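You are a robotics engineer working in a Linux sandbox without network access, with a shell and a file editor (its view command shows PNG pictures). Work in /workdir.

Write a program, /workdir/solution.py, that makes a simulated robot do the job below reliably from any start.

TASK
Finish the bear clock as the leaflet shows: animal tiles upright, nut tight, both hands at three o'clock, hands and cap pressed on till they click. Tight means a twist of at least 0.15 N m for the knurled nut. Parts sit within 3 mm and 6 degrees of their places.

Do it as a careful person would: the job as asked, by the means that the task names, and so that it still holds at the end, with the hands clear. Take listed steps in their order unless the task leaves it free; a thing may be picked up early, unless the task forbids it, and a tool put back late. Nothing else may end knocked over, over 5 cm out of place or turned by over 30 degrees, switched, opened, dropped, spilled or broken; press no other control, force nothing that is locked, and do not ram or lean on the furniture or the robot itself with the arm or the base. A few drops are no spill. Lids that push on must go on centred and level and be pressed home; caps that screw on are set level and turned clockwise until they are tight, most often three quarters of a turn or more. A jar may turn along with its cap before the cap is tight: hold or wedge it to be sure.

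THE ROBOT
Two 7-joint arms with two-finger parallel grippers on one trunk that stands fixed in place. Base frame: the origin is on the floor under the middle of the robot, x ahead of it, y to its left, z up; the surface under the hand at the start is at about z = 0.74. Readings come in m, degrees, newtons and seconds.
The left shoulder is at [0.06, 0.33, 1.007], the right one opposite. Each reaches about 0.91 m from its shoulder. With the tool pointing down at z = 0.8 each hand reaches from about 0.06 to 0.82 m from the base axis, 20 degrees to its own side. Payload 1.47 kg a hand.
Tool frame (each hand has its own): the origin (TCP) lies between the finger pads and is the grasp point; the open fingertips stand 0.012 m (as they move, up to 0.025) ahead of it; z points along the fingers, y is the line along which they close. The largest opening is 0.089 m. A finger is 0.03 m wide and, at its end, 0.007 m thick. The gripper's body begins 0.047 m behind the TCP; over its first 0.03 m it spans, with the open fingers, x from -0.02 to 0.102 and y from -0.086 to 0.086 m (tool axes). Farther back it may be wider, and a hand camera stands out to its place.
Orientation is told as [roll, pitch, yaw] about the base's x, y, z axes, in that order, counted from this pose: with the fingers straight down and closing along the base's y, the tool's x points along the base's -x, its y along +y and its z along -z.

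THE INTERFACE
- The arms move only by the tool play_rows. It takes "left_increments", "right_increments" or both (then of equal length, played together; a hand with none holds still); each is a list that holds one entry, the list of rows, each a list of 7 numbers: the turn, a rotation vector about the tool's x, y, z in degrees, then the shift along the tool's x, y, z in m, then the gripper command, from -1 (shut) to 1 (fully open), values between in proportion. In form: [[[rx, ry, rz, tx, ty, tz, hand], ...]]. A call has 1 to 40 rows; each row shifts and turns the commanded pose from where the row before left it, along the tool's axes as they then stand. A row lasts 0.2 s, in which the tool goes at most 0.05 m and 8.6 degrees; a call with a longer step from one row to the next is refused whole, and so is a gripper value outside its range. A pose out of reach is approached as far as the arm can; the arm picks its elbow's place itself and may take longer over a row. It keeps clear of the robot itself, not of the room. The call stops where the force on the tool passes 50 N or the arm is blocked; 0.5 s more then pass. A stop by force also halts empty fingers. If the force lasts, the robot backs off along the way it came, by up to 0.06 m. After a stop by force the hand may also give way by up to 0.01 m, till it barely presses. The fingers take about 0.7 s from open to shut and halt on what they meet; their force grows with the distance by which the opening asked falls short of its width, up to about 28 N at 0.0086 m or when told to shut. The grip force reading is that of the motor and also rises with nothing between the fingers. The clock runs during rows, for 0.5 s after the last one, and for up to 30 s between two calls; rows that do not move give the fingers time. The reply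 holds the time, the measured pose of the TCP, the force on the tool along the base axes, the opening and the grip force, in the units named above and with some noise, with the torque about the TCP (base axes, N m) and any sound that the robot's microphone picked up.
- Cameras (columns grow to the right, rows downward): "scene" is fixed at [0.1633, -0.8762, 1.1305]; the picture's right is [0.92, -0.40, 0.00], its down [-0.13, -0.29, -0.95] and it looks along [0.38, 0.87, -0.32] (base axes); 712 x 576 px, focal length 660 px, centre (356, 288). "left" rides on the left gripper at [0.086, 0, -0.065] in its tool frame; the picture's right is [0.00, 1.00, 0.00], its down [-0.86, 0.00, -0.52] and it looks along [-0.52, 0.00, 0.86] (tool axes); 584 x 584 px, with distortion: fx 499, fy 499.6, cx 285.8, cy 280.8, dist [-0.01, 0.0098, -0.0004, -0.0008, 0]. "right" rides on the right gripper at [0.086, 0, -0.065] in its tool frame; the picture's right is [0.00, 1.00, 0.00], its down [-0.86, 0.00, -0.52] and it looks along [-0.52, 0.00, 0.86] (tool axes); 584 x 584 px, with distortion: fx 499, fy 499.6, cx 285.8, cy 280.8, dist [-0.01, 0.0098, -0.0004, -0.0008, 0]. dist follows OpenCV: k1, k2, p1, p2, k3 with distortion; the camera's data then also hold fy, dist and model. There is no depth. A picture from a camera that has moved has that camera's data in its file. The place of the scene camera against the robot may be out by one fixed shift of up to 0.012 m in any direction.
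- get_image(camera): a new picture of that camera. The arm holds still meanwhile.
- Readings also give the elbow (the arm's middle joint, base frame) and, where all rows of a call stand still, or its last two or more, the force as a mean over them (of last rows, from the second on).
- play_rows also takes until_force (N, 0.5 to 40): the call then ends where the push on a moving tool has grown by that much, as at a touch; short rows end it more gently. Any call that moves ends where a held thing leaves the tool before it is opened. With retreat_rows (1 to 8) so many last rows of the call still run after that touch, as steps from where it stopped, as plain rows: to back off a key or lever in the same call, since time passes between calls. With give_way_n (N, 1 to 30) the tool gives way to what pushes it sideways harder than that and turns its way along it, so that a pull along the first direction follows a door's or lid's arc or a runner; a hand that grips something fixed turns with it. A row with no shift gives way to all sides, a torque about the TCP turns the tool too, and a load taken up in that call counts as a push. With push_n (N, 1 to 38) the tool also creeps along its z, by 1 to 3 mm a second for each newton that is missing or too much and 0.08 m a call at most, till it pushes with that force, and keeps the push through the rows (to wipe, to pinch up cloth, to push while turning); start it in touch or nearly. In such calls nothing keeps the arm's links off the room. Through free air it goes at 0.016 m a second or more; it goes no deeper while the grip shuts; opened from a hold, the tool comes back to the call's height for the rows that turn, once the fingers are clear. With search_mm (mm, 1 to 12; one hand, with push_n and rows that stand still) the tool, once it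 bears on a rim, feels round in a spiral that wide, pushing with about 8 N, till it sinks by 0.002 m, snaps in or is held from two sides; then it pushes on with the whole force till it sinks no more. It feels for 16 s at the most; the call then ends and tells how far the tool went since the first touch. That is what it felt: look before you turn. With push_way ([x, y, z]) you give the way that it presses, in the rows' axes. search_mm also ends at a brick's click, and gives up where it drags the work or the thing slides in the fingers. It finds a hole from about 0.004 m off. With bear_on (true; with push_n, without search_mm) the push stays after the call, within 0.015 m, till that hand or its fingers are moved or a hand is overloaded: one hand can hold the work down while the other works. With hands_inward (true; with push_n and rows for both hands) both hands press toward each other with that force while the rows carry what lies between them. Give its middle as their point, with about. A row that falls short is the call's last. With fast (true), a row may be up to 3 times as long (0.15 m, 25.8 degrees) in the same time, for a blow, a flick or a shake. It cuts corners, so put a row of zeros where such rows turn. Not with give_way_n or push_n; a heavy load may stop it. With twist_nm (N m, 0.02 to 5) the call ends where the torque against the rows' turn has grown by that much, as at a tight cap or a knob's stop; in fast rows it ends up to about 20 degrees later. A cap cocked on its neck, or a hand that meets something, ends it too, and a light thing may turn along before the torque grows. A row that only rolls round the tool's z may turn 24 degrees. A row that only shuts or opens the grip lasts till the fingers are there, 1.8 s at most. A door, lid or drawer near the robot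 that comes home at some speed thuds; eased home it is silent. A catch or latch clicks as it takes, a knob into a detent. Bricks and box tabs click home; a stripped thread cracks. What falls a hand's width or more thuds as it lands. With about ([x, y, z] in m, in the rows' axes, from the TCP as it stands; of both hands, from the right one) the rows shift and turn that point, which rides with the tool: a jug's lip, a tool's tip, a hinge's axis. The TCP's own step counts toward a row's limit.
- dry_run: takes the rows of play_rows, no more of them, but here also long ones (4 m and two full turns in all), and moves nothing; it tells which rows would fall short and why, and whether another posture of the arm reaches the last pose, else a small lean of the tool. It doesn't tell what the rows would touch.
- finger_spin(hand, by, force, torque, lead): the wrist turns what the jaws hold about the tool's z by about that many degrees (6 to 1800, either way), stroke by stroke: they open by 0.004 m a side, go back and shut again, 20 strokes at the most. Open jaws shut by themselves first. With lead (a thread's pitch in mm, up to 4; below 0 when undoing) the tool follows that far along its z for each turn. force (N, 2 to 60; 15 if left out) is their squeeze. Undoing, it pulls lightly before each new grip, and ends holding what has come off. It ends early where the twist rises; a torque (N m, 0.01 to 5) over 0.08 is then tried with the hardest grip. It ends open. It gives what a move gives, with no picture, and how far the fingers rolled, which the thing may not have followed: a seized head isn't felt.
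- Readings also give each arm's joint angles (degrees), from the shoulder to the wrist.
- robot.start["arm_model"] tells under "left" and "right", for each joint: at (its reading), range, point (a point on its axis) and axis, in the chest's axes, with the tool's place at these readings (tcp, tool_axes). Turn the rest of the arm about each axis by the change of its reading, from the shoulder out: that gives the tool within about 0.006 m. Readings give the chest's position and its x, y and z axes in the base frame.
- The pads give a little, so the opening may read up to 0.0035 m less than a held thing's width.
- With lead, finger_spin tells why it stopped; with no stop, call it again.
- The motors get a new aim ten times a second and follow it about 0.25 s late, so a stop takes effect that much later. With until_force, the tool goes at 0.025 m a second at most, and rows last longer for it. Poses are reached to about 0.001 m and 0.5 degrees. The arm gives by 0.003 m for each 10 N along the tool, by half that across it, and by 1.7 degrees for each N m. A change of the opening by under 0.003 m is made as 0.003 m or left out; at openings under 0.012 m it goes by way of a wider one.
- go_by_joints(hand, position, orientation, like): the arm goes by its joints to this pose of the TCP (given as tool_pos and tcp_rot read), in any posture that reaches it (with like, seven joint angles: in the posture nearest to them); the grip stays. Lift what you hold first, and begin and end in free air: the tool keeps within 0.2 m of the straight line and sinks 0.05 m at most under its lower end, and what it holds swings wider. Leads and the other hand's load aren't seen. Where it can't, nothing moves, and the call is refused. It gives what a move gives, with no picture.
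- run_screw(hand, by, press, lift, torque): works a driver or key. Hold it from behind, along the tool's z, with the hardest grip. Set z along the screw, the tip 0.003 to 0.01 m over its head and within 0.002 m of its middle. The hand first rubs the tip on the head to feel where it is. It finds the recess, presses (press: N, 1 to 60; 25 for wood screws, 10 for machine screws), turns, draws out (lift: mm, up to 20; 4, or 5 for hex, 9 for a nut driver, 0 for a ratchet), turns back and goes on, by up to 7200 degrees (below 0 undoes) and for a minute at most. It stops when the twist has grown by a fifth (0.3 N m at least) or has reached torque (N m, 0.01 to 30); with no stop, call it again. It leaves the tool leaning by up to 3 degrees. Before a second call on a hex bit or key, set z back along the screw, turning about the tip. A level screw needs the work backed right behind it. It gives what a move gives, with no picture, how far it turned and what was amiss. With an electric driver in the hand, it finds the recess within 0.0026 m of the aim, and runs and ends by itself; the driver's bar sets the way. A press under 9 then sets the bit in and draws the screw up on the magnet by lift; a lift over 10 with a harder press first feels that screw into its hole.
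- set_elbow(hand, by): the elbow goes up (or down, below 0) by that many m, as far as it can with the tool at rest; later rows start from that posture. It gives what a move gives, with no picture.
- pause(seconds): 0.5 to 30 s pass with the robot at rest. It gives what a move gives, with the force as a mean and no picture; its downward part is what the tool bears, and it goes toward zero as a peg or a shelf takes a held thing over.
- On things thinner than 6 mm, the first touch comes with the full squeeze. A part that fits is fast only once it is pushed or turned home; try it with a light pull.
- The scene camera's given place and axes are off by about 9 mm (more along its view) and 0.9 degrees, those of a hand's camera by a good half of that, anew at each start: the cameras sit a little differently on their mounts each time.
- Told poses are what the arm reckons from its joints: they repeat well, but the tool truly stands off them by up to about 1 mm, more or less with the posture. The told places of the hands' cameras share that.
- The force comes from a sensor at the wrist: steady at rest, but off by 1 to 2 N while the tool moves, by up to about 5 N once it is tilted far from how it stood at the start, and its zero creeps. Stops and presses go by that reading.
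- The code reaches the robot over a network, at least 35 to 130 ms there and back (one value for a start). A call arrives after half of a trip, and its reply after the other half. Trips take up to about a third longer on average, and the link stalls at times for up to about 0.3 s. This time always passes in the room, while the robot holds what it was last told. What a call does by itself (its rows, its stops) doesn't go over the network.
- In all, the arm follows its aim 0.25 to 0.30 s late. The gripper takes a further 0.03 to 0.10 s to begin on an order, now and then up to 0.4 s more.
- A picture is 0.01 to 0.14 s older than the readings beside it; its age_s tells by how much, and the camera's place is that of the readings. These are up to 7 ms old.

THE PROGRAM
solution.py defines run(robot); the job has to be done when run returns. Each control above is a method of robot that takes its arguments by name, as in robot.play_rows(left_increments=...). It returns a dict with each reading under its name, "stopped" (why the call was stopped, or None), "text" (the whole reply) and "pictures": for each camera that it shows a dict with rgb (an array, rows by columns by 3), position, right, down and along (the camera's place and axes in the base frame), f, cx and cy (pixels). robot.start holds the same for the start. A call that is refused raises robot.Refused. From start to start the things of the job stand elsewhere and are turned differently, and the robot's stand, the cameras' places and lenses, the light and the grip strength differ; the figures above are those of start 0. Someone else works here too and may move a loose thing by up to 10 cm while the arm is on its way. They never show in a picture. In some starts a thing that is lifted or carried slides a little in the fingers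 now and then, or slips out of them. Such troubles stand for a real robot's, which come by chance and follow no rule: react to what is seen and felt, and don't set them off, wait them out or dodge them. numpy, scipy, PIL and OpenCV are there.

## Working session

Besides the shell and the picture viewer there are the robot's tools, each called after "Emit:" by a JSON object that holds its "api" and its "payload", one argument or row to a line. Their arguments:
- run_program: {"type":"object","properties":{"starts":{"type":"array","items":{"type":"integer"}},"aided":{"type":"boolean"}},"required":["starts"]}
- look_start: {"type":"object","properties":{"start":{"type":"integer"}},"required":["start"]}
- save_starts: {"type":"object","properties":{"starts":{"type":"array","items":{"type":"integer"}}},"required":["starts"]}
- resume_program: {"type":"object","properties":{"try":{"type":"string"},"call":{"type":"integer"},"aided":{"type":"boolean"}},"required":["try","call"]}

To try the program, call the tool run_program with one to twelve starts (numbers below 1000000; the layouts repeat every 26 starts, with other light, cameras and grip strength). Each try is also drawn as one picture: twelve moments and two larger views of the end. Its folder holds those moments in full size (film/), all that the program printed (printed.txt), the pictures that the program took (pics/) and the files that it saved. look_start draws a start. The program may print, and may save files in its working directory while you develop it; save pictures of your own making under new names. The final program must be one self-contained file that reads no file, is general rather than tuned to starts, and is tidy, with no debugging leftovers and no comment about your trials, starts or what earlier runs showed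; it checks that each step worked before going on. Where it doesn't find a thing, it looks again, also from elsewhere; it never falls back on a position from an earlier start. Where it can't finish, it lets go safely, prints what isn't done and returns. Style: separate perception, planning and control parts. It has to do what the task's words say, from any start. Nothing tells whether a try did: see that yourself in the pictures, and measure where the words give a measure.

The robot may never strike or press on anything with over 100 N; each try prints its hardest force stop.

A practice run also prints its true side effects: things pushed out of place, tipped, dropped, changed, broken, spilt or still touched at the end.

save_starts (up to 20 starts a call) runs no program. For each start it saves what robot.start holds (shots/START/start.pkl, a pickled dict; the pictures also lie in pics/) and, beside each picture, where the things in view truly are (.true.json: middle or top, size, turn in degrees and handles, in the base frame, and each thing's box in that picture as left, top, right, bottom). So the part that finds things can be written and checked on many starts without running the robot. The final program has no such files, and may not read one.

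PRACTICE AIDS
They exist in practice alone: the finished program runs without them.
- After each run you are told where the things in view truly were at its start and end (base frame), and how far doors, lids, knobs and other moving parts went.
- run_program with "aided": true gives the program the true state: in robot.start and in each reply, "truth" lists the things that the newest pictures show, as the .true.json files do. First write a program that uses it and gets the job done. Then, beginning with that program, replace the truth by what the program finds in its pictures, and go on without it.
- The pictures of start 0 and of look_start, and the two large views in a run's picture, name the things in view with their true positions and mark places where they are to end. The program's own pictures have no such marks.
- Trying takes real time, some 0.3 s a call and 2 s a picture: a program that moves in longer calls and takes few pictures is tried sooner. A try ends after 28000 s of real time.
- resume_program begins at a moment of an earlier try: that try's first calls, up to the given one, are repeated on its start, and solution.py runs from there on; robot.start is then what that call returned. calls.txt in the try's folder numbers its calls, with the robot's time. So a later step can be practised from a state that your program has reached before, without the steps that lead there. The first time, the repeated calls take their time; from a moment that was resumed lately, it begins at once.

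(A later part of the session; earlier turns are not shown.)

Emit:
{"api": "run_program", "payload": {
  "starts": [39,40,41,42,43,44,45,46,47,48,49,50]
}}

```text
start 39: the program ran to its end; ended at 731 s after 328 calls; force stops 0; side effects: none; picture: runs/019_start39/film.png
truly, at the start (base frame, m): cow hour tile middle [0.598, 0.085, 0.747], turned 148.0 degrees; flower tile middle [0.554, -0.258, 0.747], turned 89.0 degrees; flower tile middle [0.508, 0.138, 0.747], turned -44.0 degrees; hen hour tile middle [0.616, -0.321, 0.747], turned -57.0 degrees; flower tile middle [0.725, 0.077, 0.747], turned -83.0 degrees; piglet hour tile middle [0.761, -0.276, 0.747], turned -97.0 degrees; flower tile middle [0.598, 0.186, 0.747], turned -142.0 degrees; flower tile middle [0.553, -0.394, 0.747], turned -108.0 degrees; panda hour tile middle [0.672, 0.143, 0.747], turned -96.0 degrees; flower tile middle [0.814, -0.267, 0.747], turned 117.0 degrees; flower tile middle [0.703, 0.233, 0.747], turned -158.0 degrees; flower tile middle [0.789, -0.373, 0.747], turned -104.0 degrees; rosette middle [0.509, 0.259, 0.744], turned -154.0 degrees; knurled nut middle [0.693, 0.366, 0.746], turned 87.0 degrees; short clock hand middle [0.705, -0.376, 0.745], turned -155.0 degrees; long clock hand middle [0.634, -0.447, 0.745], turned 136.0 degrees
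truly, at the end (base frame, m): cow hour tile middle [0.681, -0.197, 0.772], turned -90.0 degrees; flower tile middle [0.629, -0.183, 0.772], turned 90.0 degrees; flower tile middle [0.591, -0.04, 0.772], turned -90.0 degrees; hen hour tile middle [0.787, -0.092, 0.772], turned -91.0 degrees; flower tile middle [0.63, -0.001, 0.772], turned -90.0 degrees; piglet hour tile middle [0.577, -0.092, 0.772], turned -90.0 degrees; flower tile middle [0.773, -0.039, 0.772], turned -180.0 degrees; flower tile middle [0.735, -0.183, 0.772], turned -90.0 degrees; flower tile middle [0.773, -0.144, 0.772], turned 90.0 degrees; flower tile middle [0.591, -0.145, 0.772], turned -90.0 degrees; rosette middle [0.682, -0.093, 0.774], turned 180.0 degrees; short clock hand middle [0.682, -0.113, 0.797], turned -90.0 degrees; long clock hand middle [0.715, -0.092, 0.808], turned -90.0 degrees; centre cap middle [0.682, -0.092, 0.819], turned 141.0 degrees
730 The clock is finished.
sim time 730.5 calls 328

start 40: the program ran to its end; ended at 626 s after 299 calls; force stops 0; side effects: none; picture: runs/019_start40/film.png
truly, at the start (base frame, m): cow hour tile middle [0.482, 0.13, 0.747], turned -75.0 degrees; flower tile middle [0.439, -0.08, 0.747], turned -41.0 degrees; flower tile middle [0.453, 0.24, 0.747], turned -63.0 degrees; hen hour tile middle [0.484, -0.255, 0.747], turned -160.0 degrees; flower tile middle [0.568, 0.161, 0.747], turned 151.0 degrees; piglet hour tile middle [0.544, -0.231, 0.747], turned -80.0 degrees; flower tile middle [0.613, 0.25, 0.747], turned 168.0 degrees; flower tile middle [0.634, -0.276, 0.747], turned -68.0 degrees; panda hour tile middle [0.639, 0.154, 0.747], turned -161.0 degrees; flower tile middle [0.686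, -0.212, 0.747], turned -22.0 degrees; flower tile middle [0.725, 0.149, 0.747], turned -88.0 degrees; flower tile middle [0.747, -0.3, 0.747], turned 179.0 degrees; rosette middle [0.628, 0.401, 0.744], turned 8.0 degrees; knurled nut middle [0.703, 0.283, 0.746], turned -33.0 degrees; short clock hand middle [0.489, -0.39, 0.745], turned -71.0 degrees; long clock hand middle [0.562, -0.384, 0.745], turned 127.0 degrees
truly, at the end (base frame, m): cow hour tile middle [0.631, -0.147, 0.772], turned -90.0 degrees; flower tile middle [0.577, -0.133, 0.772], turned 0.0 degrees; flower tile middle [0.539, 0.01, 0.772], turned -90.0 degrees; hen hour tile middle [0.734, -0.042, 0.772], turned -90.0 degrees; flower tile middle [0.577, 0.048, 0.772], turned -180.0 degrees; piglet hour tile middle [0.525, -0.043, 0.772], turned -90.0 degrees; flower tile middle [0.72, 0.009, 0.772], turned 90.0 degrees; flower tile middle [0.682, -0.133, 0.772], turned -90.0 degrees; panda hour tile middle [0.63, 0.062, 0.772], turned -90.0 degrees; flower tile middle [0.72, -0.095, 0.772], turned 0.0 degrees; flower tile middle [0.682, 0.048, 0.772], turned -89.0 degrees; flower tile middle [0.539, -0.096, 0.772], turned -180.0 degrees; rosette middle [0.629, -0.042, 0.774], turned -45.0 degrees; knurled nut middle [0.63, -0.043, 0.785], turned -84.0 degrees; short clock hand middle [0.63, -0.064, 0.797], turned -90.0 degrees; long clock hand middle [0.663, -0.042, 0.808], turned -89.0 degrees
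274 panda tile: the fingers closed to 0 mm
626 The clock is finished.
sim time 626.0 calls 299

start 41: the program ran to its end; ended at 602 s after 295 calls; force stops 0; side effects: none; picture: runs/019_start41/film.png
truly, at the start (base frame, m): cow hour tile middle [0.425, 0.147, 0.747], turned -59.0 degrees; flower tile middle [0.457, -0.091, 0.747], turned -119.0 degrees; flower tile middle [0.431, 0.277, 0.747], turned -176.0 degrees; hen hour tile middle [0.465, -0.157, 0.747], turned 149.0 degrees; flower tile middle [0.641, 0.296, 0.747], turned -108.0 degrees; piglet hour tile middle [0.749, -0.117, 0.747], turned -94.0 degrees; flower tile middle [0.559, 0.325, 0.747], turned -98.0 degrees; flower tile middle [0.567, -0.154, 0.747], turned -107.0 degrees; panda hour tile middle [0.567, 0.261, 0.747], turned -17.0 degrees; flower tile middle [0.69, -0.159, 0.747], turned -38.0 degrees; flower tile middle [0.769, 0.239, 0.747], turned -112.0 degrees; flower tile middle [0.764, -0.286, 0.747], turned 115.0 degrees; rosette middle [0.752, 0.482, 0.744], turned -21.0 degrees; knurled nut middle [0.597, 0.441, 0.746], turned -85.0 degrees; short clock hand middle [0.529, -0.263, 0.745], turned 58.0 degrees; long clock hand middle [0.711, -0.288, 0.745], turned 9.0 degrees
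truly, at the end (base frame, m): cow hour tile middle [0.634, -0.046, 0.772], turned -90.0 degrees; flower tile middle [0.581, -0.032, 0.772], turned -90.0 degrees; flower tile middle [0.543, 0.111, 0.772], turned 179.0 degrees; hen hour tile middle [0.739, 0.059, 0.772], turned -90.0 degrees; flower tile middle [0.581, 0.15, 0.772], turned -90.0 degrees; piglet hour tile middle [0.529, 0.059, 0.772], turned -90.0 degrees; flower tile middle [0.542, 0.006, 0.772], turned -90.0 degrees; flower tile middle [0.686, -0.032, 0.772], turned -89.0 degrees; panda hour tile middle [0.634, 0.164, 0.772], turned -90.0 degrees; flower tile middle [0.724, 0.006, 0.772], turned 0.0 degrees; flower tile middle [0.686, 0.15, 0.772], turned -90.0 degrees; flower tile middle [0.724, 0.112, 0.772], turned -180.0 degrees; rosette middle [0.633, 0.059, 0.774], turned -45.0 degrees; knurled nut middle [0.633, 0.059, 0.785], turned -138.0 degrees; short clock hand middle [0.633, 0.038, 0.797], turned -90.0 degrees; long clock hand middle [0.666, 0.059, 0.808], turned -90.0 degrees
317 hen tile: the fingers closed to 0 mm
602 The clock is finished.
sim time 601.9 calls 295

start 42: the program ran to its end; ended at 596 s after 291 calls; force stops 0; side effects: none; picture: runs/019_start42/film.png
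truly, at the start (base frame, m): cow hour tile middle [0.41, 0.136, 0.747], turned -144.0 degrees; flower tile middle [0.346, -0.056, 0.747], turned -129.0 degrees; flower tile middle [0.517, 0.39, 0.747], turned -166.0 degrees; hen hour tile middle [0.485, -0.132, 0.747], turned -32.0 degrees; flower tile middle [0.484, 0.249, 0.747], turned 28.0 degrees; piglet hour tile middle [0.635, -0.21, 0.747], turned 180.0 degrees; flower tile middle [0.584, 0.275, 0.747], turned -80.0 degrees; flower tile middle [0.582, -0.149, 0.747], turned 30.0 degrees; panda hour tile middle [0.641, 0.295, 0.747], turned -126.0 degrees; flower tile middle [0.687, -0.153, 0.747], turned 89.0 degrees; flower tile middle [0.73, 0.225, 0.747], turned 92.0 degrees; flower tile middle [0.789, -0.199, 0.747], turned -71.0 degrees; rosette middle [0.407, 0.29, 0.744], turned 85.0 degrees; knurled nut middle [0.631, 0.465, 0.746], turned -120.0 degrees; long clock hand middle [0.719, -0.275, 0.745], turned 76.0 degrees; centre cap middle [0.783, 0.423, 0.746], turned -82.0 degrees
truly, at the end (base frame, m): cow hour tile middle [0.583, -0.047, 0.772], turned -90.0 degrees; flower tile middle [0.531, -0.033, 0.772], turned -90.0 degrees; flower tile middle [0.492, 0.111, 0.772], turned 180.0 degrees; hen hour tile middle [0.689, 0.058, 0.772], turned -90.0 degrees; flower tile middle [0.531, 0.148, 0.772], turned 0.0 degrees; piglet hour tile middle [0.478, 0.058, 0.772], turned -90.0 degrees; flower tile middle [0.492, 0.006, 0.772], turned -90.0 degrees; flower tile middle [0.636, -0.032, 0.772], turned 0.0 degrees; panda hour tile middle [0.583, 0.163, 0.772], turned -90.0 degrees; flower tile middle [0.674, 0.006, 0.772], turned 90.0 degrees; flower tile middle [0.636, 0.149, 0.772],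 turned 90.0 degrees; flower tile middle [0.675, 0.111, 0.772], turned 0.0 degrees; rosette middle [0.583, 0.057, 0.774], turned 45.0 degrees; knurled nut middle [0.583, 0.058, 0.785], turned -169.0 degrees; short clock hand middle [0.583, 0.037, 0.797], turned -90.0 degrees; long clock hand middle [0.616, 0.059, 0.808], turned -88.0 degrees
596 The clock is finished.
sim time 596.4 calls 291

start 43: the program ran to its end; ended at 427 s after 281 calls; force stops 0; side effects: none; picture: runs/019_start43/film.png
truly, at the start (base frame, m): cow hour tile middle [0.523, 0.169, 0.747], turned 8.0 degrees; flower tile middle [0.503, -0.249, 0.747], turned -93.0 degrees; flower tile middle [0.429, 0.24, 0.747], turned -159.0 degrees; hen hour tile middle [0.566, -0.368, 0.747], turned -111.0 degrees; flower tile middle [0.574, 0.132, 0.747], turned -95.0 degrees; piglet hour tile middle [0.642, -0.224, 0.747], turned -96.0 degrees; flower tile middle [0.565, 0.225, 0.747], turned 127.0 degrees; flower tile middle [0.667, -0.283, 0.747], turned -68.0 degrees; panda hour tile middle [0.623, 0.205, 0.747], turned -144.0 degrees; flower tile middle [0.784, -0.265, 0.747], turned -85.0 degrees; flower tile middle [0.711, 0.181, 0.747], turned -66.0 degrees; flower tile middle [0.888, -0.252, 0.747], turned 118.0 degrees; rosette middle [0.79, 0.401, 0.744], turned -162.0 degrees; knurled nut middle [0.559, 0.284, 0.746], turned 35.0 degrees; short clock hand middle [0.515, -0.466, 0.745], turned -172.0 degrees; long clock hand middle [0.691, -0.455, 0.745], turned 157.0 degrees
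truly, at the end (base frame, m): cow hour tile middle [0.633, -0.147, 0.772], turned -90.0 degrees; flower tile middle [0.581, -0.133, 0.772], turned -90.0 degrees; flower tile middle [0.543, 0.01, 0.772], turned -180.0 degrees; hen hour tile middle [0.738, -0.042, 0.772], turned -90.0 degrees; flower tile middle [0.581, 0.049, 0.772], turned -90.0 degrees; piglet hour tile middle [0.528, -0.042, 0.772], turned -90.0 degrees; flower tile middle [0.542, -0.094, 0.772], turned 90.0 degrees; flower tile middle [0.686, -0.133, 0.772], turned -90.0 degrees; panda hour tile middle [0.633, 0.063, 0.772], turned -90.0 degrees; flower tile middle [0.724, -0.094, 0.772], turned -90.0 degrees; flower tile middle [0.686, 0.049, 0.772], turned -90.0 degrees; flower tile middle [0.724, 0.011, 0.772], turned -180.0 degrees; rosette middle [0.633, -0.043, 0.774], turned 180.0 degrees; knurled nut middle [0.558, 0.252, 0.752], turned -14.0 degrees; short clock hand middle [0.515, -0.466, 0.745], turned -172.0 degrees; long clock hand middle [0.691, -0.455, 0.745], turned 157.0 degrees
92 knurled nut: it slipped out of the fingers
365 blue flower tile: the clock is not where it was
427 Not done: knurled nut, short hand, long hand, cap
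sim time 427.2 calls 281

start 44: the program ran to its end; ended at 687 s after 359 calls; force stops 0; side effects: none; picture: runs/019_start44/film.png
truly, at the start (base frame, m): cow hour tile middle [0.4, 0.1, 0.747], turned 111.0 degrees; flower tile middle [0.449, -0.105, 0.747], turned -132.0 degrees; flower tile middle [0.534, 0.232, 0.747], turned -71.0 degrees; hen hour tile middle [0.423, -0.297, 0.747], turned -122.0 degrees; flower tile middle [0.684, 0.143, 0.747], turned -75.0 degrees; piglet hour tile middle [0.591, -0.235, 0.747], turned -61.0 degrees; flower tile middle [0.622, 0.136, 0.747], turned -38.0 degrees; flower tile middle [0.662, -0.281, 0.747], turned -8.0 degrees; panda hour tile middle [0.754, 0.132, 0.747], turned 74.0 degrees; flower tile middle [0.655, -0.221, 0.747], turned -11.0 degrees; flower tile middle [0.722, 0.245, 0.747], turned 79.0 degrees; flower tile middle [0.758, -0.26, 0.747], turned -33.0 degrees; rosette middle [0.794, 0.356, 0.744], turned 145.0 degrees; knurled nut middle [0.65, 0.335, 0.746], turned 26.0 degrees; short clock hand middle [0.597, -0.33, 0.745], turned -78.0 degrees; long clock hand middle [0.633, -0.421, 0.745], turned 114.0 degrees
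truly, at the end (base frame, m): cow hour tile middle [0.633, -0.146, 0.772], turned -90.0 degrees; flower tile middle [0.58, -0.133, 0.772], turned -90.0 degrees; flower tile middle [0.543, 0.011, 0.772], turned -90.0 degrees; hen hour tile middle [0.738, -0.042, 0.772], turned -90.0 degrees; flower tile middle [0.581, 0.049, 0.772], turned -90.0 degrees; piglet hour tile middle [0.529, -0.041, 0.772], turned -90.0 degrees; flower tile middle [0.542, -0.093, 0.772], turned -90.0 degrees; flower tile middle [0.686, -0.132, 0.772], turned 0.0 degrees; panda hour tile middle [0.633, 0.064, 0.772], turned -90.0 degrees; flower tile middle [0.724, -0.094, 0.772], turned 0.0 degrees; flower tile middle [0.686, 0.05, 0.772], turned 90.0 degrees; flower tile middle [0.725, 0.011, 0.772], turned 0.0 degrees; rosette middle [0.633, -0.041, 0.774], turned 90.0 degrees; knurled nut middle [0.633, -0.041, 0.785], turned -16.0 degrees; short clock hand middle [0.633, -0.062, 0.797], turned -90.0 degrees; long clock hand middle [0.666, -0.041, 0.808], turned -89.0 degrees
602 long hand: it does not sit in its place
628 long hand: it does not sit in its place
687 The clock is finished.
sim time 687.2 calls 359

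start 45: the program ran to its end; ended at 776 s after 361 calls; force stops 0; side effects: none; picture: runs/019_start45/film.png
truly, at the start (base frame, m): cow hour tile middle [0.651, 0.107, 0.747], turned -174.0 degrees; flower tile middle [0.545, -0.283, 0.747], turned -45.0 degrees; flower tile middle [0.603, 0.096, 0.747], turned -99.0 degrees; hen hour tile middle [0.535, -0.36, 0.747], turned 50.0 degrees; flower tile middle [0.787, 0.176, 0.747], turned -92.0 degrees; piglet hour tile middle [0.693, -0.276, 0.747], turned 101.0 degrees; flower tile middle [0.571, 0.156, 0.747], turned -72.0 degrees; flower tile middle [0.638, -0.349, 0.747], turned 86.0 degrees; panda hour tile middle [0.718, 0.176, 0.747], turned -139.0 degrees; flower tile middle [0.771, -0.266, 0.747], turned -49.0 degrees; flower tile middle [0.91, 0.206, 0.747], turned -148.0 degrees; flower tile middle [0.845, -0.332, 0.747], turned -68.0 degrees; rosette middle [0.506, 0.201, 0.744], turned -64.0 degrees; knurled nut middle [0.712, 0.325, 0.746], turned -134.0 degrees; short clock hand middle [0.481, -0.429, 0.745], turned -10.0 degrees; long clock hand middle [0.666, -0.477, 0.745], turned -40.0 degrees
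truly, at the end (base frame, m): cow hour tile middle [0.683, -0.197, 0.772], turned -90.0 degrees; flower tile middle [0.63, -0.183, 0.772], turned 0.0 degrees; flower tile middle [0.592, -0.04, 0.772], turned -90.0 degrees; hen hour tile middle [0.788, -0.092, 0.772], turned -90.0 degrees; flower tile middle [0.63, -0.002, 0.772], turned -90.0 degrees; piglet hour tile middle [0.578, -0.093, 0.772], turned -90.0 degrees; flower tile middle [0.592, -0.146, 0.772], turned -90.0 degrees; flower tile middle [0.735, -0.184, 0.772], turned 90.0 degrees; panda hour tile middle [0.682, 0.013, 0.772], turned -90.0 degrees; flower tile middle [0.773, -0.144, 0.772], turned 0.0 degrees; flower tile middle [0.735, -0.002, 0.772], turned -90.0 degrees; flower tile middle [0.773, -0.04, 0.772], turned -90.0 degrees; rosette middle [0.683, -0.092, 0.774], turned -90.0 degrees; knurled nut middle [0.683, -0.093, 0.785], turned 117.0 degrees; short clock hand middle [0.683, -0.114, 0.797], turned -90.0 degrees; long clock hand middle [0.716, -0.093, 0.808], turned -91.0 degrees
597 blue flower tile: it is not seen in the fingers
776 The clock is finished.
sim time 775.6 calls 361

start 46: the program ran to its end; ended at 792 s after 415 calls; force stops 0; side effects: none; picture: runs/019_start46/film.png
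truly, at the start (base frame, m): cow hour tile middle [0.425, 0.11, 0.747], turned 0.0 degrees; flower tile middle [0.501, -0.223, 0.747], turned 76.0 degrees; flower tile middle [0.661, 0.247, 0.747], turned 128.0 degrees; hen hour tile middle [0.468, -0.317, 0.747], turned 84.0 degrees; flower tile middle [0.705, 0.134, 0.747], turned -106.0 degrees; piglet hour tile middle [0.561, -0.285, 0.747], turned -90.0 degrees; flower tile middle [0.681, 0.189, 0.747], turned 94.0 degrees; flower tile middle [0.589, -0.223, 0.747], turned -71.0 degrees; panda hour tile middle [0.746, 0.206, 0.747], turned 160.0 degrees; flower tile middle [0.69, -0.244, 0.747], turned 40.0 degrees; flower tile middle [0.827, 0.225, 0.747], turned 63.0 degrees; flower tile middle [0.682, -0.322, 0.747], turned 19.0 degrees; rosette middle [0.571, 0.252, 0.744], turned -7.0 degrees; knurled nut middle [0.538, 0.324, 0.746], turned 60.0 degrees; short clock hand middle [0.521, -0.386, 0.745], turned -7.0 degrees; long clock hand middle [0.65, -0.372, 0.745], turned -85.0 degrees
truly, at the end (base frame, m): cow hour tile middle [0.632, -0.147, 0.772], turned -90.0 degrees; flower tile middle [0.58, -0.132, 0.772], turned 90.0 degrees; flower tile middle [0.541, 0.012, 0.772], turned 90.0 degrees; hen hour tile middle [0.737, -0.041, 0.772], turned -90.0 degrees; flower tile middle [0.58, 0.049, 0.772], turned -90.0 degrees; piglet hour tile middle [0.528, -0.042, 0.772], turned -90.0 degrees; flower tile middle [0.723, 0.011, 0.772], turned 90.0 degrees; flower tile middle [0.685, -0.133, 0.772], turned -90.0 degrees; panda hour tile middle [0.633, 0.063, 0.772], turned -90.0 degrees; flower tile middle [0.724, -0.094, 0.772], turned 90.0 degrees; flower tile middle [0.685, 0.05, 0.772],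 turned 0.0 degrees; flower tile middle [0.542, -0.093, 0.772], turned 0.0 degrees; rosette middle [0.632, -0.042, 0.774], turned -45.0 degrees; knurled nut middle [0.632, -0.041, 0.785], turned 12.0 degrees; short clock hand middle [0.632, -0.062, 0.797], turned -90.0 degrees; long clock hand middle [0.665, -0.043, 0.808], turned -92.0 degrees
485 green flower tile: it has slid in the fingers
645 long hand: it does not sit in its place
669 long hand: it does not sit in its place
695 long hand: it does not sit in its place
720 long hand: it does not sit in its place
792 The clock is finished.
sim time 792.3 calls 415

start 47: the program ran to its end; ended at 562 s after 276 calls; force stops 0; side effects: none; picture: runs/019_start47/film.png
truly, at the start (base frame, m): cow hour tile middle [0.458, 0.129, 0.747], turned -62.0 degrees; flower tile middle [0.54, -0.194, 0.747], turned 142.0 degrees; flower tile middle [0.507, 0.235, 0.747], turned 61.0 degrees; hen hour tile middle [0.534, -0.257, 0.747], turned 144.0 degrees; flower tile middle [0.561, 0.214, 0.747], turned -80.0 degrees; piglet hour tile middle [0.628, -0.17, 0.747], turned 121.0 degrees; flower tile middle [0.623, 0.264, 0.747], turned 62.0 degrees; flower tile middle [0.596, -0.226, 0.747], turned -96.0 degrees; panda hour tile middle [0.711, 0.229, 0.747], turned -105.0 degrees; flower tile middle [0.755, -0.16, 0.747], turned -69.0 degrees; flower tile middle [0.593, 0.321, 0.747], turned 84.0 degrees; flower tile middle [0.778, -0.279, 0.747], turned -106.0 degrees; rosette middle [0.81, 0.239, 0.744], turned -40.0 degrees; knurled nut middle [0.491, 0.423, 0.746], turned -139.0 degrees; short clock hand middle [0.435, -0.288, 0.745], turned -37.0 degrees; long clock hand middle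 [0.567, -0.336, 0.745], turned 70.0 degrees
truly, at the end (base frame, m): cow hour tile middle [0.633, -0.097, 0.772], turned -90.0 degrees; flower tile middle [0.581, -0.082, 0.772], turned 180.0 degrees; flower tile middle [0.542, 0.061, 0.772], turned 0.0 degrees; hen hour tile middle [0.738, 0.009, 0.772], turned -90.0 degrees; flower tile middle [0.581, 0.099, 0.772], turned -90.0 degrees; piglet hour tile middle [0.528, 0.009, 0.772], turned -90.0 degrees; flower tile middle [0.542, -0.044, 0.772], turned 0.0 degrees; flower tile middle [0.685, -0.082, 0.772], turned -90.0 degrees; panda hour tile middle [0.633, 0.113, 0.772], turned -90.0 degrees; flower tile middle [0.724, -0.044, 0.772], turned -90.0 degrees; flower tile middle [0.685, 0.099, 0.772], turned 90.0 degrees; flower tile middle [0.724, 0.062, 0.772], turned -90.0 degrees; rosette middle [0.633, 0.008, 0.774], turned -45.0 degrees; knurled nut middle [0.633, 0.008, 0.785], turned 163.0 degrees; short clock hand middle [0.633, -0.013, 0.797], turned -90.0 degrees; long clock hand middle [0.666, 0.008, 0.808], turned -91.0 degrees
562 The clock is finished.
sim time 562.4 calls 276

start 48: the program ran to its end; ended at 646 s after 301 calls; force stops 0; side effects: none; picture: runs/019_start48/film.png
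truly, at the start (base frame, m): cow hour tile middle [0.489, 0.168, 0.747], turned -111.0 degrees; flower tile middle [0.464, -0.123, 0.747], turned 129.0 degrees; flower tile middle [0.561, 0.207, 0.747], turned 166.0 degrees; hen hour tile middle [0.583, -0.165, 0.747], turned 71.0 degrees; flower tile middle [0.702, 0.176, 0.747], turned -104.0 degrees; piglet hour tile middle [0.616, -0.223, 0.747], turned -93.0 degrees; flower tile middle [0.566, 0.268, 0.747], turned 126.0 degrees; flower tile middle [0.673, -0.22, 0.747], turned -118.0 degrees; panda hour tile middle [0.769, 0.21, 0.747], turned 45.0 degrees; flower tile middle [0.785, -0.173, 0.747], turned 22.0 degrees; flower tile middle [0.656, 0.279, 0.747], turned 126.0 degrees; flower tile middle [0.785, -0.289, 0.747], turned 169.0 degrees; rosette middle [0.708, 0.392, 0.744], turned -45.0 degrees; knurled nut middle [0.627, 0.373, 0.746], turned 79.0 degrees; short clock hand middle [0.435, -0.259, 0.745], turned 67.0 degrees; long clock hand middle [0.665, -0.392, 0.745], turned 152.0 degrees
truly, at the end (base frame, m): cow hour tile middle [0.682, -0.096, 0.772], turned -90.0 degrees; flower tile middle [0.63, -0.082, 0.772], turned 90.0 degrees; flower tile middle [0.592, 0.062, 0.772], turned -180.0 degrees; hen hour tile middle [0.788, 0.009, 0.772], turned -90.0 degrees; flower tile middle [0.631, 0.101, 0.772], turned -90.0 degrees; piglet hour tile middle [0.578, 0.009, 0.772], turned -90.0 degrees; flower tile middle [0.592, -0.043, 0.772], turned 90.0 degrees; flower tile middle [0.735, -0.082, 0.772], turned -90.0 degrees; panda hour tile middle [0.683, 0.114, 0.772], turned -90.0 degrees; flower tile middle [0.773, -0.043, 0.772], turned 0.0 degrees; flower tile middle [0.735, 0.1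, 0.772], turned 90.0 degrees; flower tile middle [0.774, 0.062, 0.772], turned 90.0 degrees; rosette middle [0.683, 0.009, 0.774], turned -97.0 degrees; knurled nut middle [0.682, 0.009, 0.785], turned 54.0 degrees; short clock hand middle [0.682, -0.012, 0.797], turned -90.0 degrees; long clock hand middle [0.715, 0.011, 0.808], turned -88.0 degrees
646 The clock is finished.
sim time 645.5 calls 301

start 49: the program ran to its end; ended at 705 s after 369 calls; force stops 0; side effects: none; picture: runs/019_start49/film.png
truly, at the start (base frame, m): cow hour tile middle [0.57, 0.123, 0.747], turned -85.0 degrees; flower tile middle [0.566, -0.213, 0.747], turned -170.0 degrees; flower tile middle [0.529, 0.203, 0.747], turned 134.0 degrees; hen hour tile middle [0.462, -0.334, 0.747], turned -176.0 degrees; flower tile middle [0.804, 0.153, 0.747], turned -88.0 degrees; piglet hour tile middle [0.654, -0.254, 0.747], turned -82.0 degrees; flower tile middle [0.634, 0.158, 0.747], turned -108.0 degrees; flower tile middle [0.586, -0.339, 0.747], turned 6.0 degrees; panda hour tile middle [0.738, 0.147, 0.747], turned -60.0 degrees; flower tile middle [0.74, -0.261, 0.747], turned 109.0 degrees; flower tile middle [0.766, 0.251, 0.747], turned -131.0 degrees; flower tile middle [0.802, -0.315, 0.747], turned 26.0 degrees; rosette middle [0.672, 0.287, 0.744], turned -58.0 degrees; knurled nut middle [0.832, 0.383, 0.746], turned 109.0 degrees; short clock hand middle [0.579, -0.451, 0.745], turned 34.0 degrees; long clock hand middle [0.667, -0.449, 0.745], turned -6.0 degrees
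truly, at the end (base frame, m): cow hour tile middle [0.684, -0.147, 0.772], turned -90.0 degrees; flower tile middle [0.631, -0.132, 0.772], turned -180.0 degrees; flower tile middle [0.593, 0.011, 0.772], turned 90.0 degrees; hen hour tile middle [0.788, -0.041, 0.772], turned -90.0 degrees; flower tile middle [0.631, 0.05, 0.772], turned -90.0 degrees; piglet hour tile middle [0.578, -0.041, 0.772], turned -90.0 degrees; flower tile middle [0.593, -0.094, 0.772], turned -90.0 degrees; flower tile middle [0.736, -0.132, 0.772], turned 0.0 degrees; panda hour tile middle [0.683, 0.064, 0.772], turned -90.0 degrees; flower tile middle [0.775, -0.094, 0.772], turned -180.0 degrees; flower tile middle [0.736, 0.049, 0.772], turned 180.0 degrees; flower tile middle [0.774, 0.012, 0.772], turned 90.0 degrees; rosette middle [0.683, -0.042, 0.774], turned -90.0 degrees; knurled nut middle [0.683, -0.041, 0.785], turned -24.0 degrees; short clock hand middle [0.683, -0.062, 0.797], turned -90.0 degrees; long clock hand middle [0.716, -0.04, 0.808], turned -88.0 degrees
413 blue flower tile: it has slid in the fingers
705 The clock is finished.
sim time 704.8 calls 369

start 50: the program ran to its end; ended at 632 s after 297 calls; force stops 0; side effects: none; picture: runs/019_start50/film.png
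truly, at the start (base frame, m): cow hour tile middle [0.388, 0.024, 0.747], turned -144.0 degrees; flower tile middle [0.433, -0.26, 0.747], turned -89.0 degrees; flower tile middle [0.514, 0.102, 0.747], turned -68.0 degrees; hen hour tile middle [0.563, -0.294, 0.747], turned 179.0 degrees; flower tile middle [0.627, 0.078, 0.747], turned -58.0 degrees; piglet hour tile middle [0.608, -0.273, 0.747], turned 177.0 degrees; flower tile middle [0.582, 0.209, 0.747], turned 152.0 degrees; flower tile middle [0.504, -0.275, 0.747], turned -15.0 degrees; panda hour tile middle [0.636, 0.154, 0.747], turned 18.0 degrees; flower tile middle [0.718, -0.301, 0.747], turned 80.0 degrees; flower tile middle [0.728, 0.116, 0.747], turned -6.0 degrees; flower tile middle [0.664, -0.301, 0.747], turned 114.0 degrees; rosette middle [0.429, 0.239, 0.744], turned 48.0 degrees; knurled nut middle [0.507, 0.226, 0.746], turned -84.0 degrees; short clock hand middle [0.623, -0.431, 0.745], turned -95.0 degrees; long clock hand middle [0.714, -0.443, 0.745], turned 145.0 degrees
truly, at the end (base frame, m): cow hour tile middle [0.583, -0.196, 0.772], turned -90.0 degrees; flower tile middle [0.53, -0.182, 0.772], turned -90.0 degrees; flower tile middle [0.492, -0.038, 0.772], turned -90.0 degrees; hen hour tile middle [0.688, -0.091, 0.772], turned -90.0 degrees; flower tile middle [0.53, 0.0, 0.772], turned -90.0 degrees; piglet hour tile middle [0.479, -0.092, 0.772], turned -90.0 degrees; flower tile middle [0.674, -0.039, 0.772], turned 90.0 degrees; flower tile middle [0.635, -0.183, 0.772], turned 0.0 degrees; panda hour tile middle [0.583, 0.014, 0.772], turned -90.0 degrees; flower tile middle [0.674, -0.144, 0.772], turned 90.0 degrees; flower tile middle [0.636, 0.0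, 0.772], turned 0.0 degrees; flower tile middle [0.492, -0.144, 0.772], turned -180.0 degrees; rosette middle [0.583, -0.091, 0.774], turned 45.0 degrees; knurled nut middle [0.583, -0.091, 0.785], turned -138.0 degrees; short clock hand middle [0.583, -0.112, 0.797], turned -90.0 degrees; long clock hand middle [0.616, -0.09, 0.808], turned -88.0 degrees
632 The clock is finished.
sim time 632.0 calls 297
```

```bash
cd /workdir && for d in runs/019_start*; do echo "== $d"; grep -E "finger|snap|SEATED (rosette|knurl|short|long|cap)" $d/log.txt | sed -E 's/J \[[^]]*\]//; s/F \[[^]]*\]//' | cut -c1-170 | awk '/finger/{f=$0; next} {if(f){print f; f=""} print}' | sed -E 's/\{.by.: 1800[^}]*\}//' | cut -c1-130; done 2>&1 | head -150
```

```text
== runs/019_start39
  90.6    SEATED rosette [ 0.04 -0.31  0.56  0.5   0.11 -0.29] 0.72
 292.8 #74 r finger   [681.8 -92.4 807.1]  Mz -0.03 w 0.0372  {'fingers rolled': 307.0, 'strokes': 4} the twist at 
 295.2    SEATED knurled nut [ 0.25 -0.21  0.53  0.19 -0.01 10.57] 0.86
 634.3    SEATED short hand [ 0.09  0.35  1.08  0.13 -0.09 -0.1 ] 0.89
 641.6 #271 r play_r 5 {'push_n': 26} [683.  -89.2 827.9]  Mz 0.0 w 0.0093  {'heard': 'snap'} 
 645.0    SEATED short hand [ 0.13  0.01  0.12  0.28 -0.05 -0.23] 0.83
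 668.0    SEATED long hand [-0.28  0.04  1.64  0.15  1.41 -0.09] 0.87
 673.9 #292 r play_r 5 {'push_n': 18} [680.3 -91.1 838.1]  Mz -0.02 w 0.0084  {'heard': 'snap'} 
 676.2    SEATED long hand [ 0.05 -0.02  0.32 -0.07  0.03  0.15] 0.93
 720.3 #320 r play_r 5 {'push_n': 18} [682.2 -92.2 841.1]  Mz -0.02 w 0.0139  {'heard': 'snap'} 
 723.7    SEATED cap [-0.43  0.21  0.76  0.09 -0.07  0.05] 0.98
== runs/019_start40
 100.1    SEATED rosette [-0.67  0.45 -0.06  0.11  0.08 -0.14] 0.79
 264.5 #59 l finger   [632.3 -40.2 805.8]  Mz -0.01 w 0.0353  {'fingers rolled': 1018.0, 'strokes': 8} the twist at
 266.8    SEATED knurled nut [-0.   -0.09  0.06 -0.68  0.03  5.25] 0.86
 273.8 PRINT panda tile: the fingers closed to 0 mm
 556.1    SEATED short hand [-0.69  0.25 -0.01 -0.15 -0.13 -0.38] 0.88
 564.8 #255 r play_r 5 {'push_n': 32} [631.5 -37.9 827.4]  Mz -0.01 w 0.0039  {'heard': 'snap'} 
 568.1    SEATED short hand [-0.94  0.01 -1.03 -0.08 -0.02 -0.03] 0.85
 587.3    SEATED long hand [-0.15 -0.13  1.62 -0.04  2.    0.45] 0.9
 592.9 #276 r play_r 5 {'push_n': 18} [629.4 -40.2 838. ]  Mz -0.01 w 0.0073  {'heard': 'snap'} 
 595.1    SEATED long hand [-0.03 -0.07  0.12  0.06 -0.22  0.63] 0.83
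 615.9 #291 l play_r 5 {'push_n': 18} [630.1 -42.4 841.2]  Mz -0.03 w 0.0137  {'heard': 'snap'} 
 619.1    SEATED cap [-0.02 -0.35  0.62 -0.    0.12  1.98] 1.0
== runs/019_start41
  83.9    SEATED rosette [-0.13 -0.03 -0.45  0.05 -0.15  0.1 ] 0.75
 263.8 #60 l finger   [634.   59.5 805.2]  Mz -0.02 w 0.0374  {'fingers rolled': 244.0, 'strokes': 4} the twist at 
 266.1    SEATED knurled nut [ 0.28 -0.21  0.45 -0.33 -0.3  11.35] 0.86
 317.4 PRINT hen tile: the fingers closed to 0 mm
 528.6    SEATED short hand [-0.42 -0.05  0.6  -0.1  -0.2   0.08] 0.88
 536.2 #250 r play_r 5 {'push_n': 26} [634.3  59.8 827.1]  Mz 0.04 w 0.0092  {'heard': 'snap'} 
 539.5    SEATED short hand [-0.52  0.   -0.48 -0.06  0.05  0.09] 0.84
 563.2    SEATED long hand [-0.38 -0.05  1.21  0.14  1.33 -0.38] 0.86
 570.4 #272 r play_r 5 {'push_n': 26} [634.2  59.4 837.5]  Mz -0.03 w 0.0089  {'heard': 'snap'} 
 572.8    SEATED long hand [ 0.02 -0.03  0.19 -0.16 -0.1  -0.37] 0.93
 593.1 #287 l play_r 5 {'push_n': 18} [633.5  60.4 840.7]  Mz -0.02 w 0.0141  {'heard': 'snap'} 
 596.5    SEATED cap [ 0.18 -0.04  0.37 -0.08 -0.03  0.06] 0.98
== runs/019_start42
  81.5    SEATED rosette [ 0.1  -0.9  -0.02  0.05 -0.19 -0.11] 0.79
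 256.2 #59 l finger   [583.6  58.3 807.6]  Mz -0.01 w 0.0373  {'fingers rolled': 272.0, 'strokes': 4} the twist at 
 258.4    SEATED knurled nut [  0.01   0.01  -0.09  -0.7   -0.34 -18.85] 0.86
 497.3    SEATED short hand [-1.07  0.31  0.2   0.07  0.08 -0.31] 0.9
 504.6 #234 r play_r 5 {'push_n': 26} [584.5  59.5 826.9]  Mz 0.03 w 0.0092  {'heard': 'snap'} 
 507.8    SEATED short hand [-0.82  0.01 -0.94  0.03  0.06 -0.4 ] 0.81
 534.5    SEATED long hand [-0.5   0.68  0.55 -0.28  1.04 -1.04] 0.81
 540.1 #255 r play_r 5 {'push_n': 18} [584.3  58.7 837.3]  Mz -0.01 w 0.0087  {'heard': 'snap'} 
 542.3    SEATED long hand [ 0.2  -0.05  0.34  0.5  -0.73  1.35] 0.76
 586.6 #283 r play_r 5 {'push_n': 18} [583.3  58.1 840.6]  Mz 0.01 w 0.014  {'heard': 'snap'} 
 589.9    SEATED cap [-0.23  0.12  0.55 -0.19  0.1  -0.79] 0.97
== runs/019_start43
  81.8    SEATED rosette [ 0.49 -0.51 -0.28 -0.2   0.03 -0.26] 0.63
== runs/019_start44
  83.5    SEATED rosette [ 0.09  0.01 -0.33  0.26 -0.09 -0.21] 0.66
 252.3 #60 l finger   [633.3 -41.  806.5]  Mz 0.0 w 0.0372  {'fingers rolled': 123.0, 'strokes': 3} the twist at th
 254.5    SEATED knurled nut [  0.14   0.14  -0.32  -0.65   0.22 -16.35] 0.89
 566.5    SEATED short hand [-1.17 -0.1   0.16  0.12  0.1   0.2 ] 0.91
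 573.7 #273 r play_r 5 {'push_n': 26} [634.7 -40.1 827.3]  Mz 0.02 w 0.0084  {'heard': 'snap'} stopped in row 4 (right hand): the 
 575.7    SEATED short hand [-0.77  0.   -0.98  0.23  0.13  0.08] 0.81
 596.7    SEATED long hand [-0.58 -0.42  0.8  -0.17  1.34  6.66] 0.79
 599.7    SEATED long hand [-0.86 -0.56 -2.06  0.04  1.32  6.07] 0.85
 602.5    SEATED long hand [ 0.57 -0.35  0.02  0.27  0.75  6.97] 0.79
 622.0    SEATED long hand [-0.71 -0.06  0.76 -0.22  1.58  2.55] 0.86
 625.0    SEATED long hand [-0.5  -0.46 -1.01 -0.    1.21  3.27] 0.86
 627.8    SEATED long hand [ 0.59 -0.37  0.11  0.29  0.69  3.98] 0.77
 647.3    SEATED long hand [-0.69 -0.06  0.76 -0.18  1.94  0.78] 0.85
 654.6 #336 r play_r 5 {'push_n': 26} [633.  -41.  837.5]  Mz -0.01 w 0.0088  {'heard': 'snap'} 
 657.0    SEATED long hand [-0.31 -0.04 -0.28  0.05 -0.1   0.62] 0.87
 676.9 #351 l play_r 5 {'push_n': 18} [633.1 -40.9 840.7]  Mz 0.01 w 0.014  {'heard': 'snap'} 
 680.2    SEATED cap [-0.05  0.15  0.37  0.09  0.04  0.13] 0.95
== runs/019_start45
  92.7    SEATED rosette [ 0.55  0.6   0.56  0.82 -0.43 -0.15] 0.8
 279.8 #73 r finger   [682.5 -92.4 807.4]  Mz -0.01 w 0.0353  {'fingers rolled': 1041.0, 'strokes': 8} the twist at
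 282.2    SEATED knurled nut [ 0.16 -0.09  0.27 -0.07 -0.24 -2.84] 0.87
 597.4 PRINT blue flower tile: it is not seen in the fingers
 675.0    SEATED short hand [-0.36  0.38  0.63 -0.17 -0.    0.29] 0.9
 683.0 #303 r play_r 5 {'push_n': 26} [683.9 -92.8 827. ]  Mz 0.0 w 0.0095  {'heard': 'snap'} 
 686.4    SEATED short hand [-0.53  0.06 -0.48 -0.17 -0.1   0.29] 0.9
 710.4    SEATED long hand [-0.21 -0.01  1.57  0.    1.49  0.22] 0.86
 718.3 #325 r play_r 5 {'push_n': 26} [682.9 -92.4 837.5]  Mz -0.05 w 0.0084  {'heard': 'snap'} 
 720.7    SEATED long hand [ 0.1  -0.06  0.33 -0.11  0.03 -0.87] 0.88
 765.2 #353 r play_r 5 {'push_n': 18} [683.5 -93.8 841. ]  Mz 0.0 w 0.014  {'heard': 'snap'} 
 768.8    SEATED cap [ 0.18 -0.12  0.47 -0.05 -0.04  0.22] 0.98
== runs/019_start46
  83.4    SEATED rosette [ 0.26 -0.71 -0.2   0.24  0.04  0.11] 0.82
 240.9 #59 l finger   [633.2 -40.6 808.5]  Mz -0.01 w 0.0354  {'fingers rolled': 1044.0, 'strokes': 8} the twist at
 243.1    SEATED knurled nut [-0.05 -0.09  0.13 -0.55  0.23 11.64] 0.89
 485.2 PRINT green flower tile: it has slid in the fingers
 610.0    SEATED short hand [-1.31  0.09  0.1  -0.05  0.12  0.11] 0.91
 617.7 #284 r play_r 5 {'push_n': 26} [634.2 -39.7 826.3]  Mz 0.03 w 0.0088  {'heard': 'snap'} 
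 619.9    SEATED short hand [-0.92  0.12 -1.1  -0.2  -0.07 -0.15] 0.83
 638.8    SEATED long hand [-0.47  0.06  1.06 -0.06  2.2   1.35] 0.89
 641.8    SEATED long hand [-0.66 -0.4  -1.12  0.08  1.47  2.14] 0.91
 644.6    SEATED long hand [ 0.63 -0.43  0.29  0.41  0.78  3.21] 0.78
 663.5    SEATED long hand [-0.42  0.03  1.26 -0.36  1.51  3.8 ] 0.83
 666.7    SEATED long hand [-0.87 -0.35 -1.63  0.18  1.16  4.61] 0.85
 669.4    SEATED long hand [ 0.63 -0.4   0.23  0.07  0.7   5.97] 0.79
 688.8    SEATED long hand [-0.44 -0.    1.21 -0.84  1.58  6.5 ] 0.8
 691.9    SEATED long hand [-0.79 -0.34 -1.47 -0.08  1.23  7.29] 0.89
 694.6    SEATED long hand [ 0.59 -0.45  0.08  0.13  0.79  8.68] 0.79
 714.0    SEATED long hand [-0.45  0.01  1.1  -0.66  1.51  4.44] 0.83
 717.0    SEATED long hand [-0.87 -0.35 -1.51  0.13  1.27  5.17] 0.87
 719.8    SEATED long hand [ 0.6  -0.34  0.32  0.06  0.72  6.52] 0.8
 738.6    SEATED long hand [-0.45  0.01  1.08 -0.06  1.69 -2.19] 0.84
 741.5    SEATED long hand [-0.87 -0.45 -1.7   0.27  1.34 -1.55] 0.87
 749.0 #391 r play_r 5 {'push_n': 18} [632.1 -41.8 836.7]  Mz 0.0 w 0.0075  {'heard': 'snap'} 
 751.2    SEATED long hand [-0.28 -0.01 -0.27 -0.2   0.05 -1.95] 0.83
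 782.1 #407 l play_r 5 {'push_n': 18} [632.3 -42.  840.7]  Mz -0.01 w 0.0139  {'heard': 'snap'} 
 785.6    SEATED cap [ 0.02  0.19  0.55  0.04 -0.04 -0.96] 0.98
== runs/019_start47
  84.6    SEATED rosette [ 0.83 -0.49  0.5   0.16 -0.63  0.07] 0.67
 242.5 #59 l finger   [632.5   8.8 807.8]  Mz -0.02 w 0.0352  {'fingers rolled': 993.0, 'strokes': 8} the twist at 
 244.8    SEATED knurled nut [-0.07  0.13 -0.3  -0.61 -0.22 12.78] 0.82
 485.9    SEATED short hand [-0.92 -0.26  0.64 -0.04  0.23  0.22] 0.93
 493.3 #232 r play_r 5 {'push_n': 26} [634.1   9.4 827.2]  Mz 0.01 w 0.0095  {'heard': 'snap'} 
 496.3    SEATED short hand [-0.61  0.01 -0.56 -0.08  0.12  0.13] 0.88
 523.0    SEATED long hand [-0.35  0.56  0.98 -0.04  0.97 -1.99] 0.79
 528.7 #253 r play_r 5 {'push_n': 18} [633.6   8.5 837.4]  Mz -0.01 w 0.0088  {'heard': 'snap'} 
 531.0    SEATED long hand [ 0.35 -0.19  0.68  0.38 -0.53 -1.59] 0.77
 552.4 #268 l play_r 5 {'push_n': 18} [632.7   8.4 840.4]  Mz 0.01 w 0.014  {'heard': 'snap'} 
 555.6    SEATED cap [ 0.01 -0.14  0.3  -0.05  0.24 -1.2 ] 1.0
== runs/019_start48
  83.1    SEATED rosette [ 0.42 -0.21 -0.59  0.36  0.07 -0.36] 0.8
 254.6 #60 l finger   [682.8  10.3 804.5]  Mz 0.01 w 0.0353  {'fingers rolled': 37.0, 'strokes': 2} the twist at th
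 256.9    SEATED knurled nut [ 0.19 -0.06  0.16 -0.32 -0.43 -5.77] 0.89
 549.0    SEATED short hand [-1.13  0.18  0.44 -0.02  0.23  0.26] 0.92
 556.6 #245 r play_r 5 {'push_n': 26} [683.1  10.  826.7]  Mz 0.03 w 0.0091  {'heard': 'snap'} 
 560.0    SEATED short hand [-0.69  0.02 -0.64  0.01  0.01  0.24] 0.87
 586.8    SEATED long hand [-0.57  0.02  1.14 -0.27  1.48  0.19] 0.83
 592.9 #267 r play_r 5 {'push_n': 18} [681.3   9.4 837.3]  Mz -0.01 w 0.0084  {'heard': 'snap'} 
 595.4    SEATED long hand [-0.07 -0.06  0.14 -0.51  0.08  2.4 ] 0.87
 636.5 #293 l play_r 5 {'push_n': 18} [682.3  10.9 840.7]  Mz -0.01 w 0.0139  {'heard': 'snap'} 
 640.1    SEATED cap [ 0.11 -0.13  0.45 -0.11  0.   -0.09] 1.0
== runs/019_start49
  83.7    SEATED rosette [-0.03 -0.53 -0.21 -0.09 -0.04 -0.03] 0.73
 272.6 #72 r finger   [682.8 -41.6 807. ]  Mz 0.0 w 0.0353  {'fingers rolled': 1019.0, 'strokes': 8} the twist at t
 274.9    SEATED knurled nut [ 0.25 -0.18  0.38 -0.11 -0.31  5.9 ] 0.89
 412.8 PRINT blue flower tile: it has slid in the fingers
 607.8    SEATED short hand [-0.36  0.3   0.78 -0.09 -0.02  0.31] 0.93
 615.0 #312 r play_r 5 {'push_n': 26} [683.5 -39.6 826.9]  Mz -0.01 w 0.0091  {'heard': 'snap'} 
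 618.1    SEATED short hand [-0.56  0.02 -0.48  0.07  0.06  0.26] 0.88
 641.7    SEATED long hand [-0.34 -0.1   1.52 -0.17  1.81 -0.22] 0.85
 647.3 #333 r play_r 5 {'push_n': 18} [683.2 -41.2 837.6]  Mz -0.01 w 0.0084  {'heard': 'snap'} 
 649.5    SEATED long hand [ 0.05 -0.1   0.31 -0.16  0.01  1.97] 0.86
 694.9 #361 r play_r 5 {'push_n': 18} [683.4 -42.2 841.2]  Mz -0.01 w 0.014  {'heard': 'snap'} 
 698.1    SEATED cap [-0.28  0.23  0.68  0.2  -0.12 -1.41] 0.98
== runs/019_start50
  84.6    SEATED rosette [-0.05  0.16  0.41  0.74 -0.36 -0.23] 0.74
 259.2 #60 l finger   [582.6 -90.4 809.4]  Mz 0.01 w 0.0353  {'fingers rolled': 121.0, 'strokes': 3} the twist at t
 261.4    SEATED knurled nut [-0.01  0.03 -0.1  -0.55  0.27 12.45] 0.89
```

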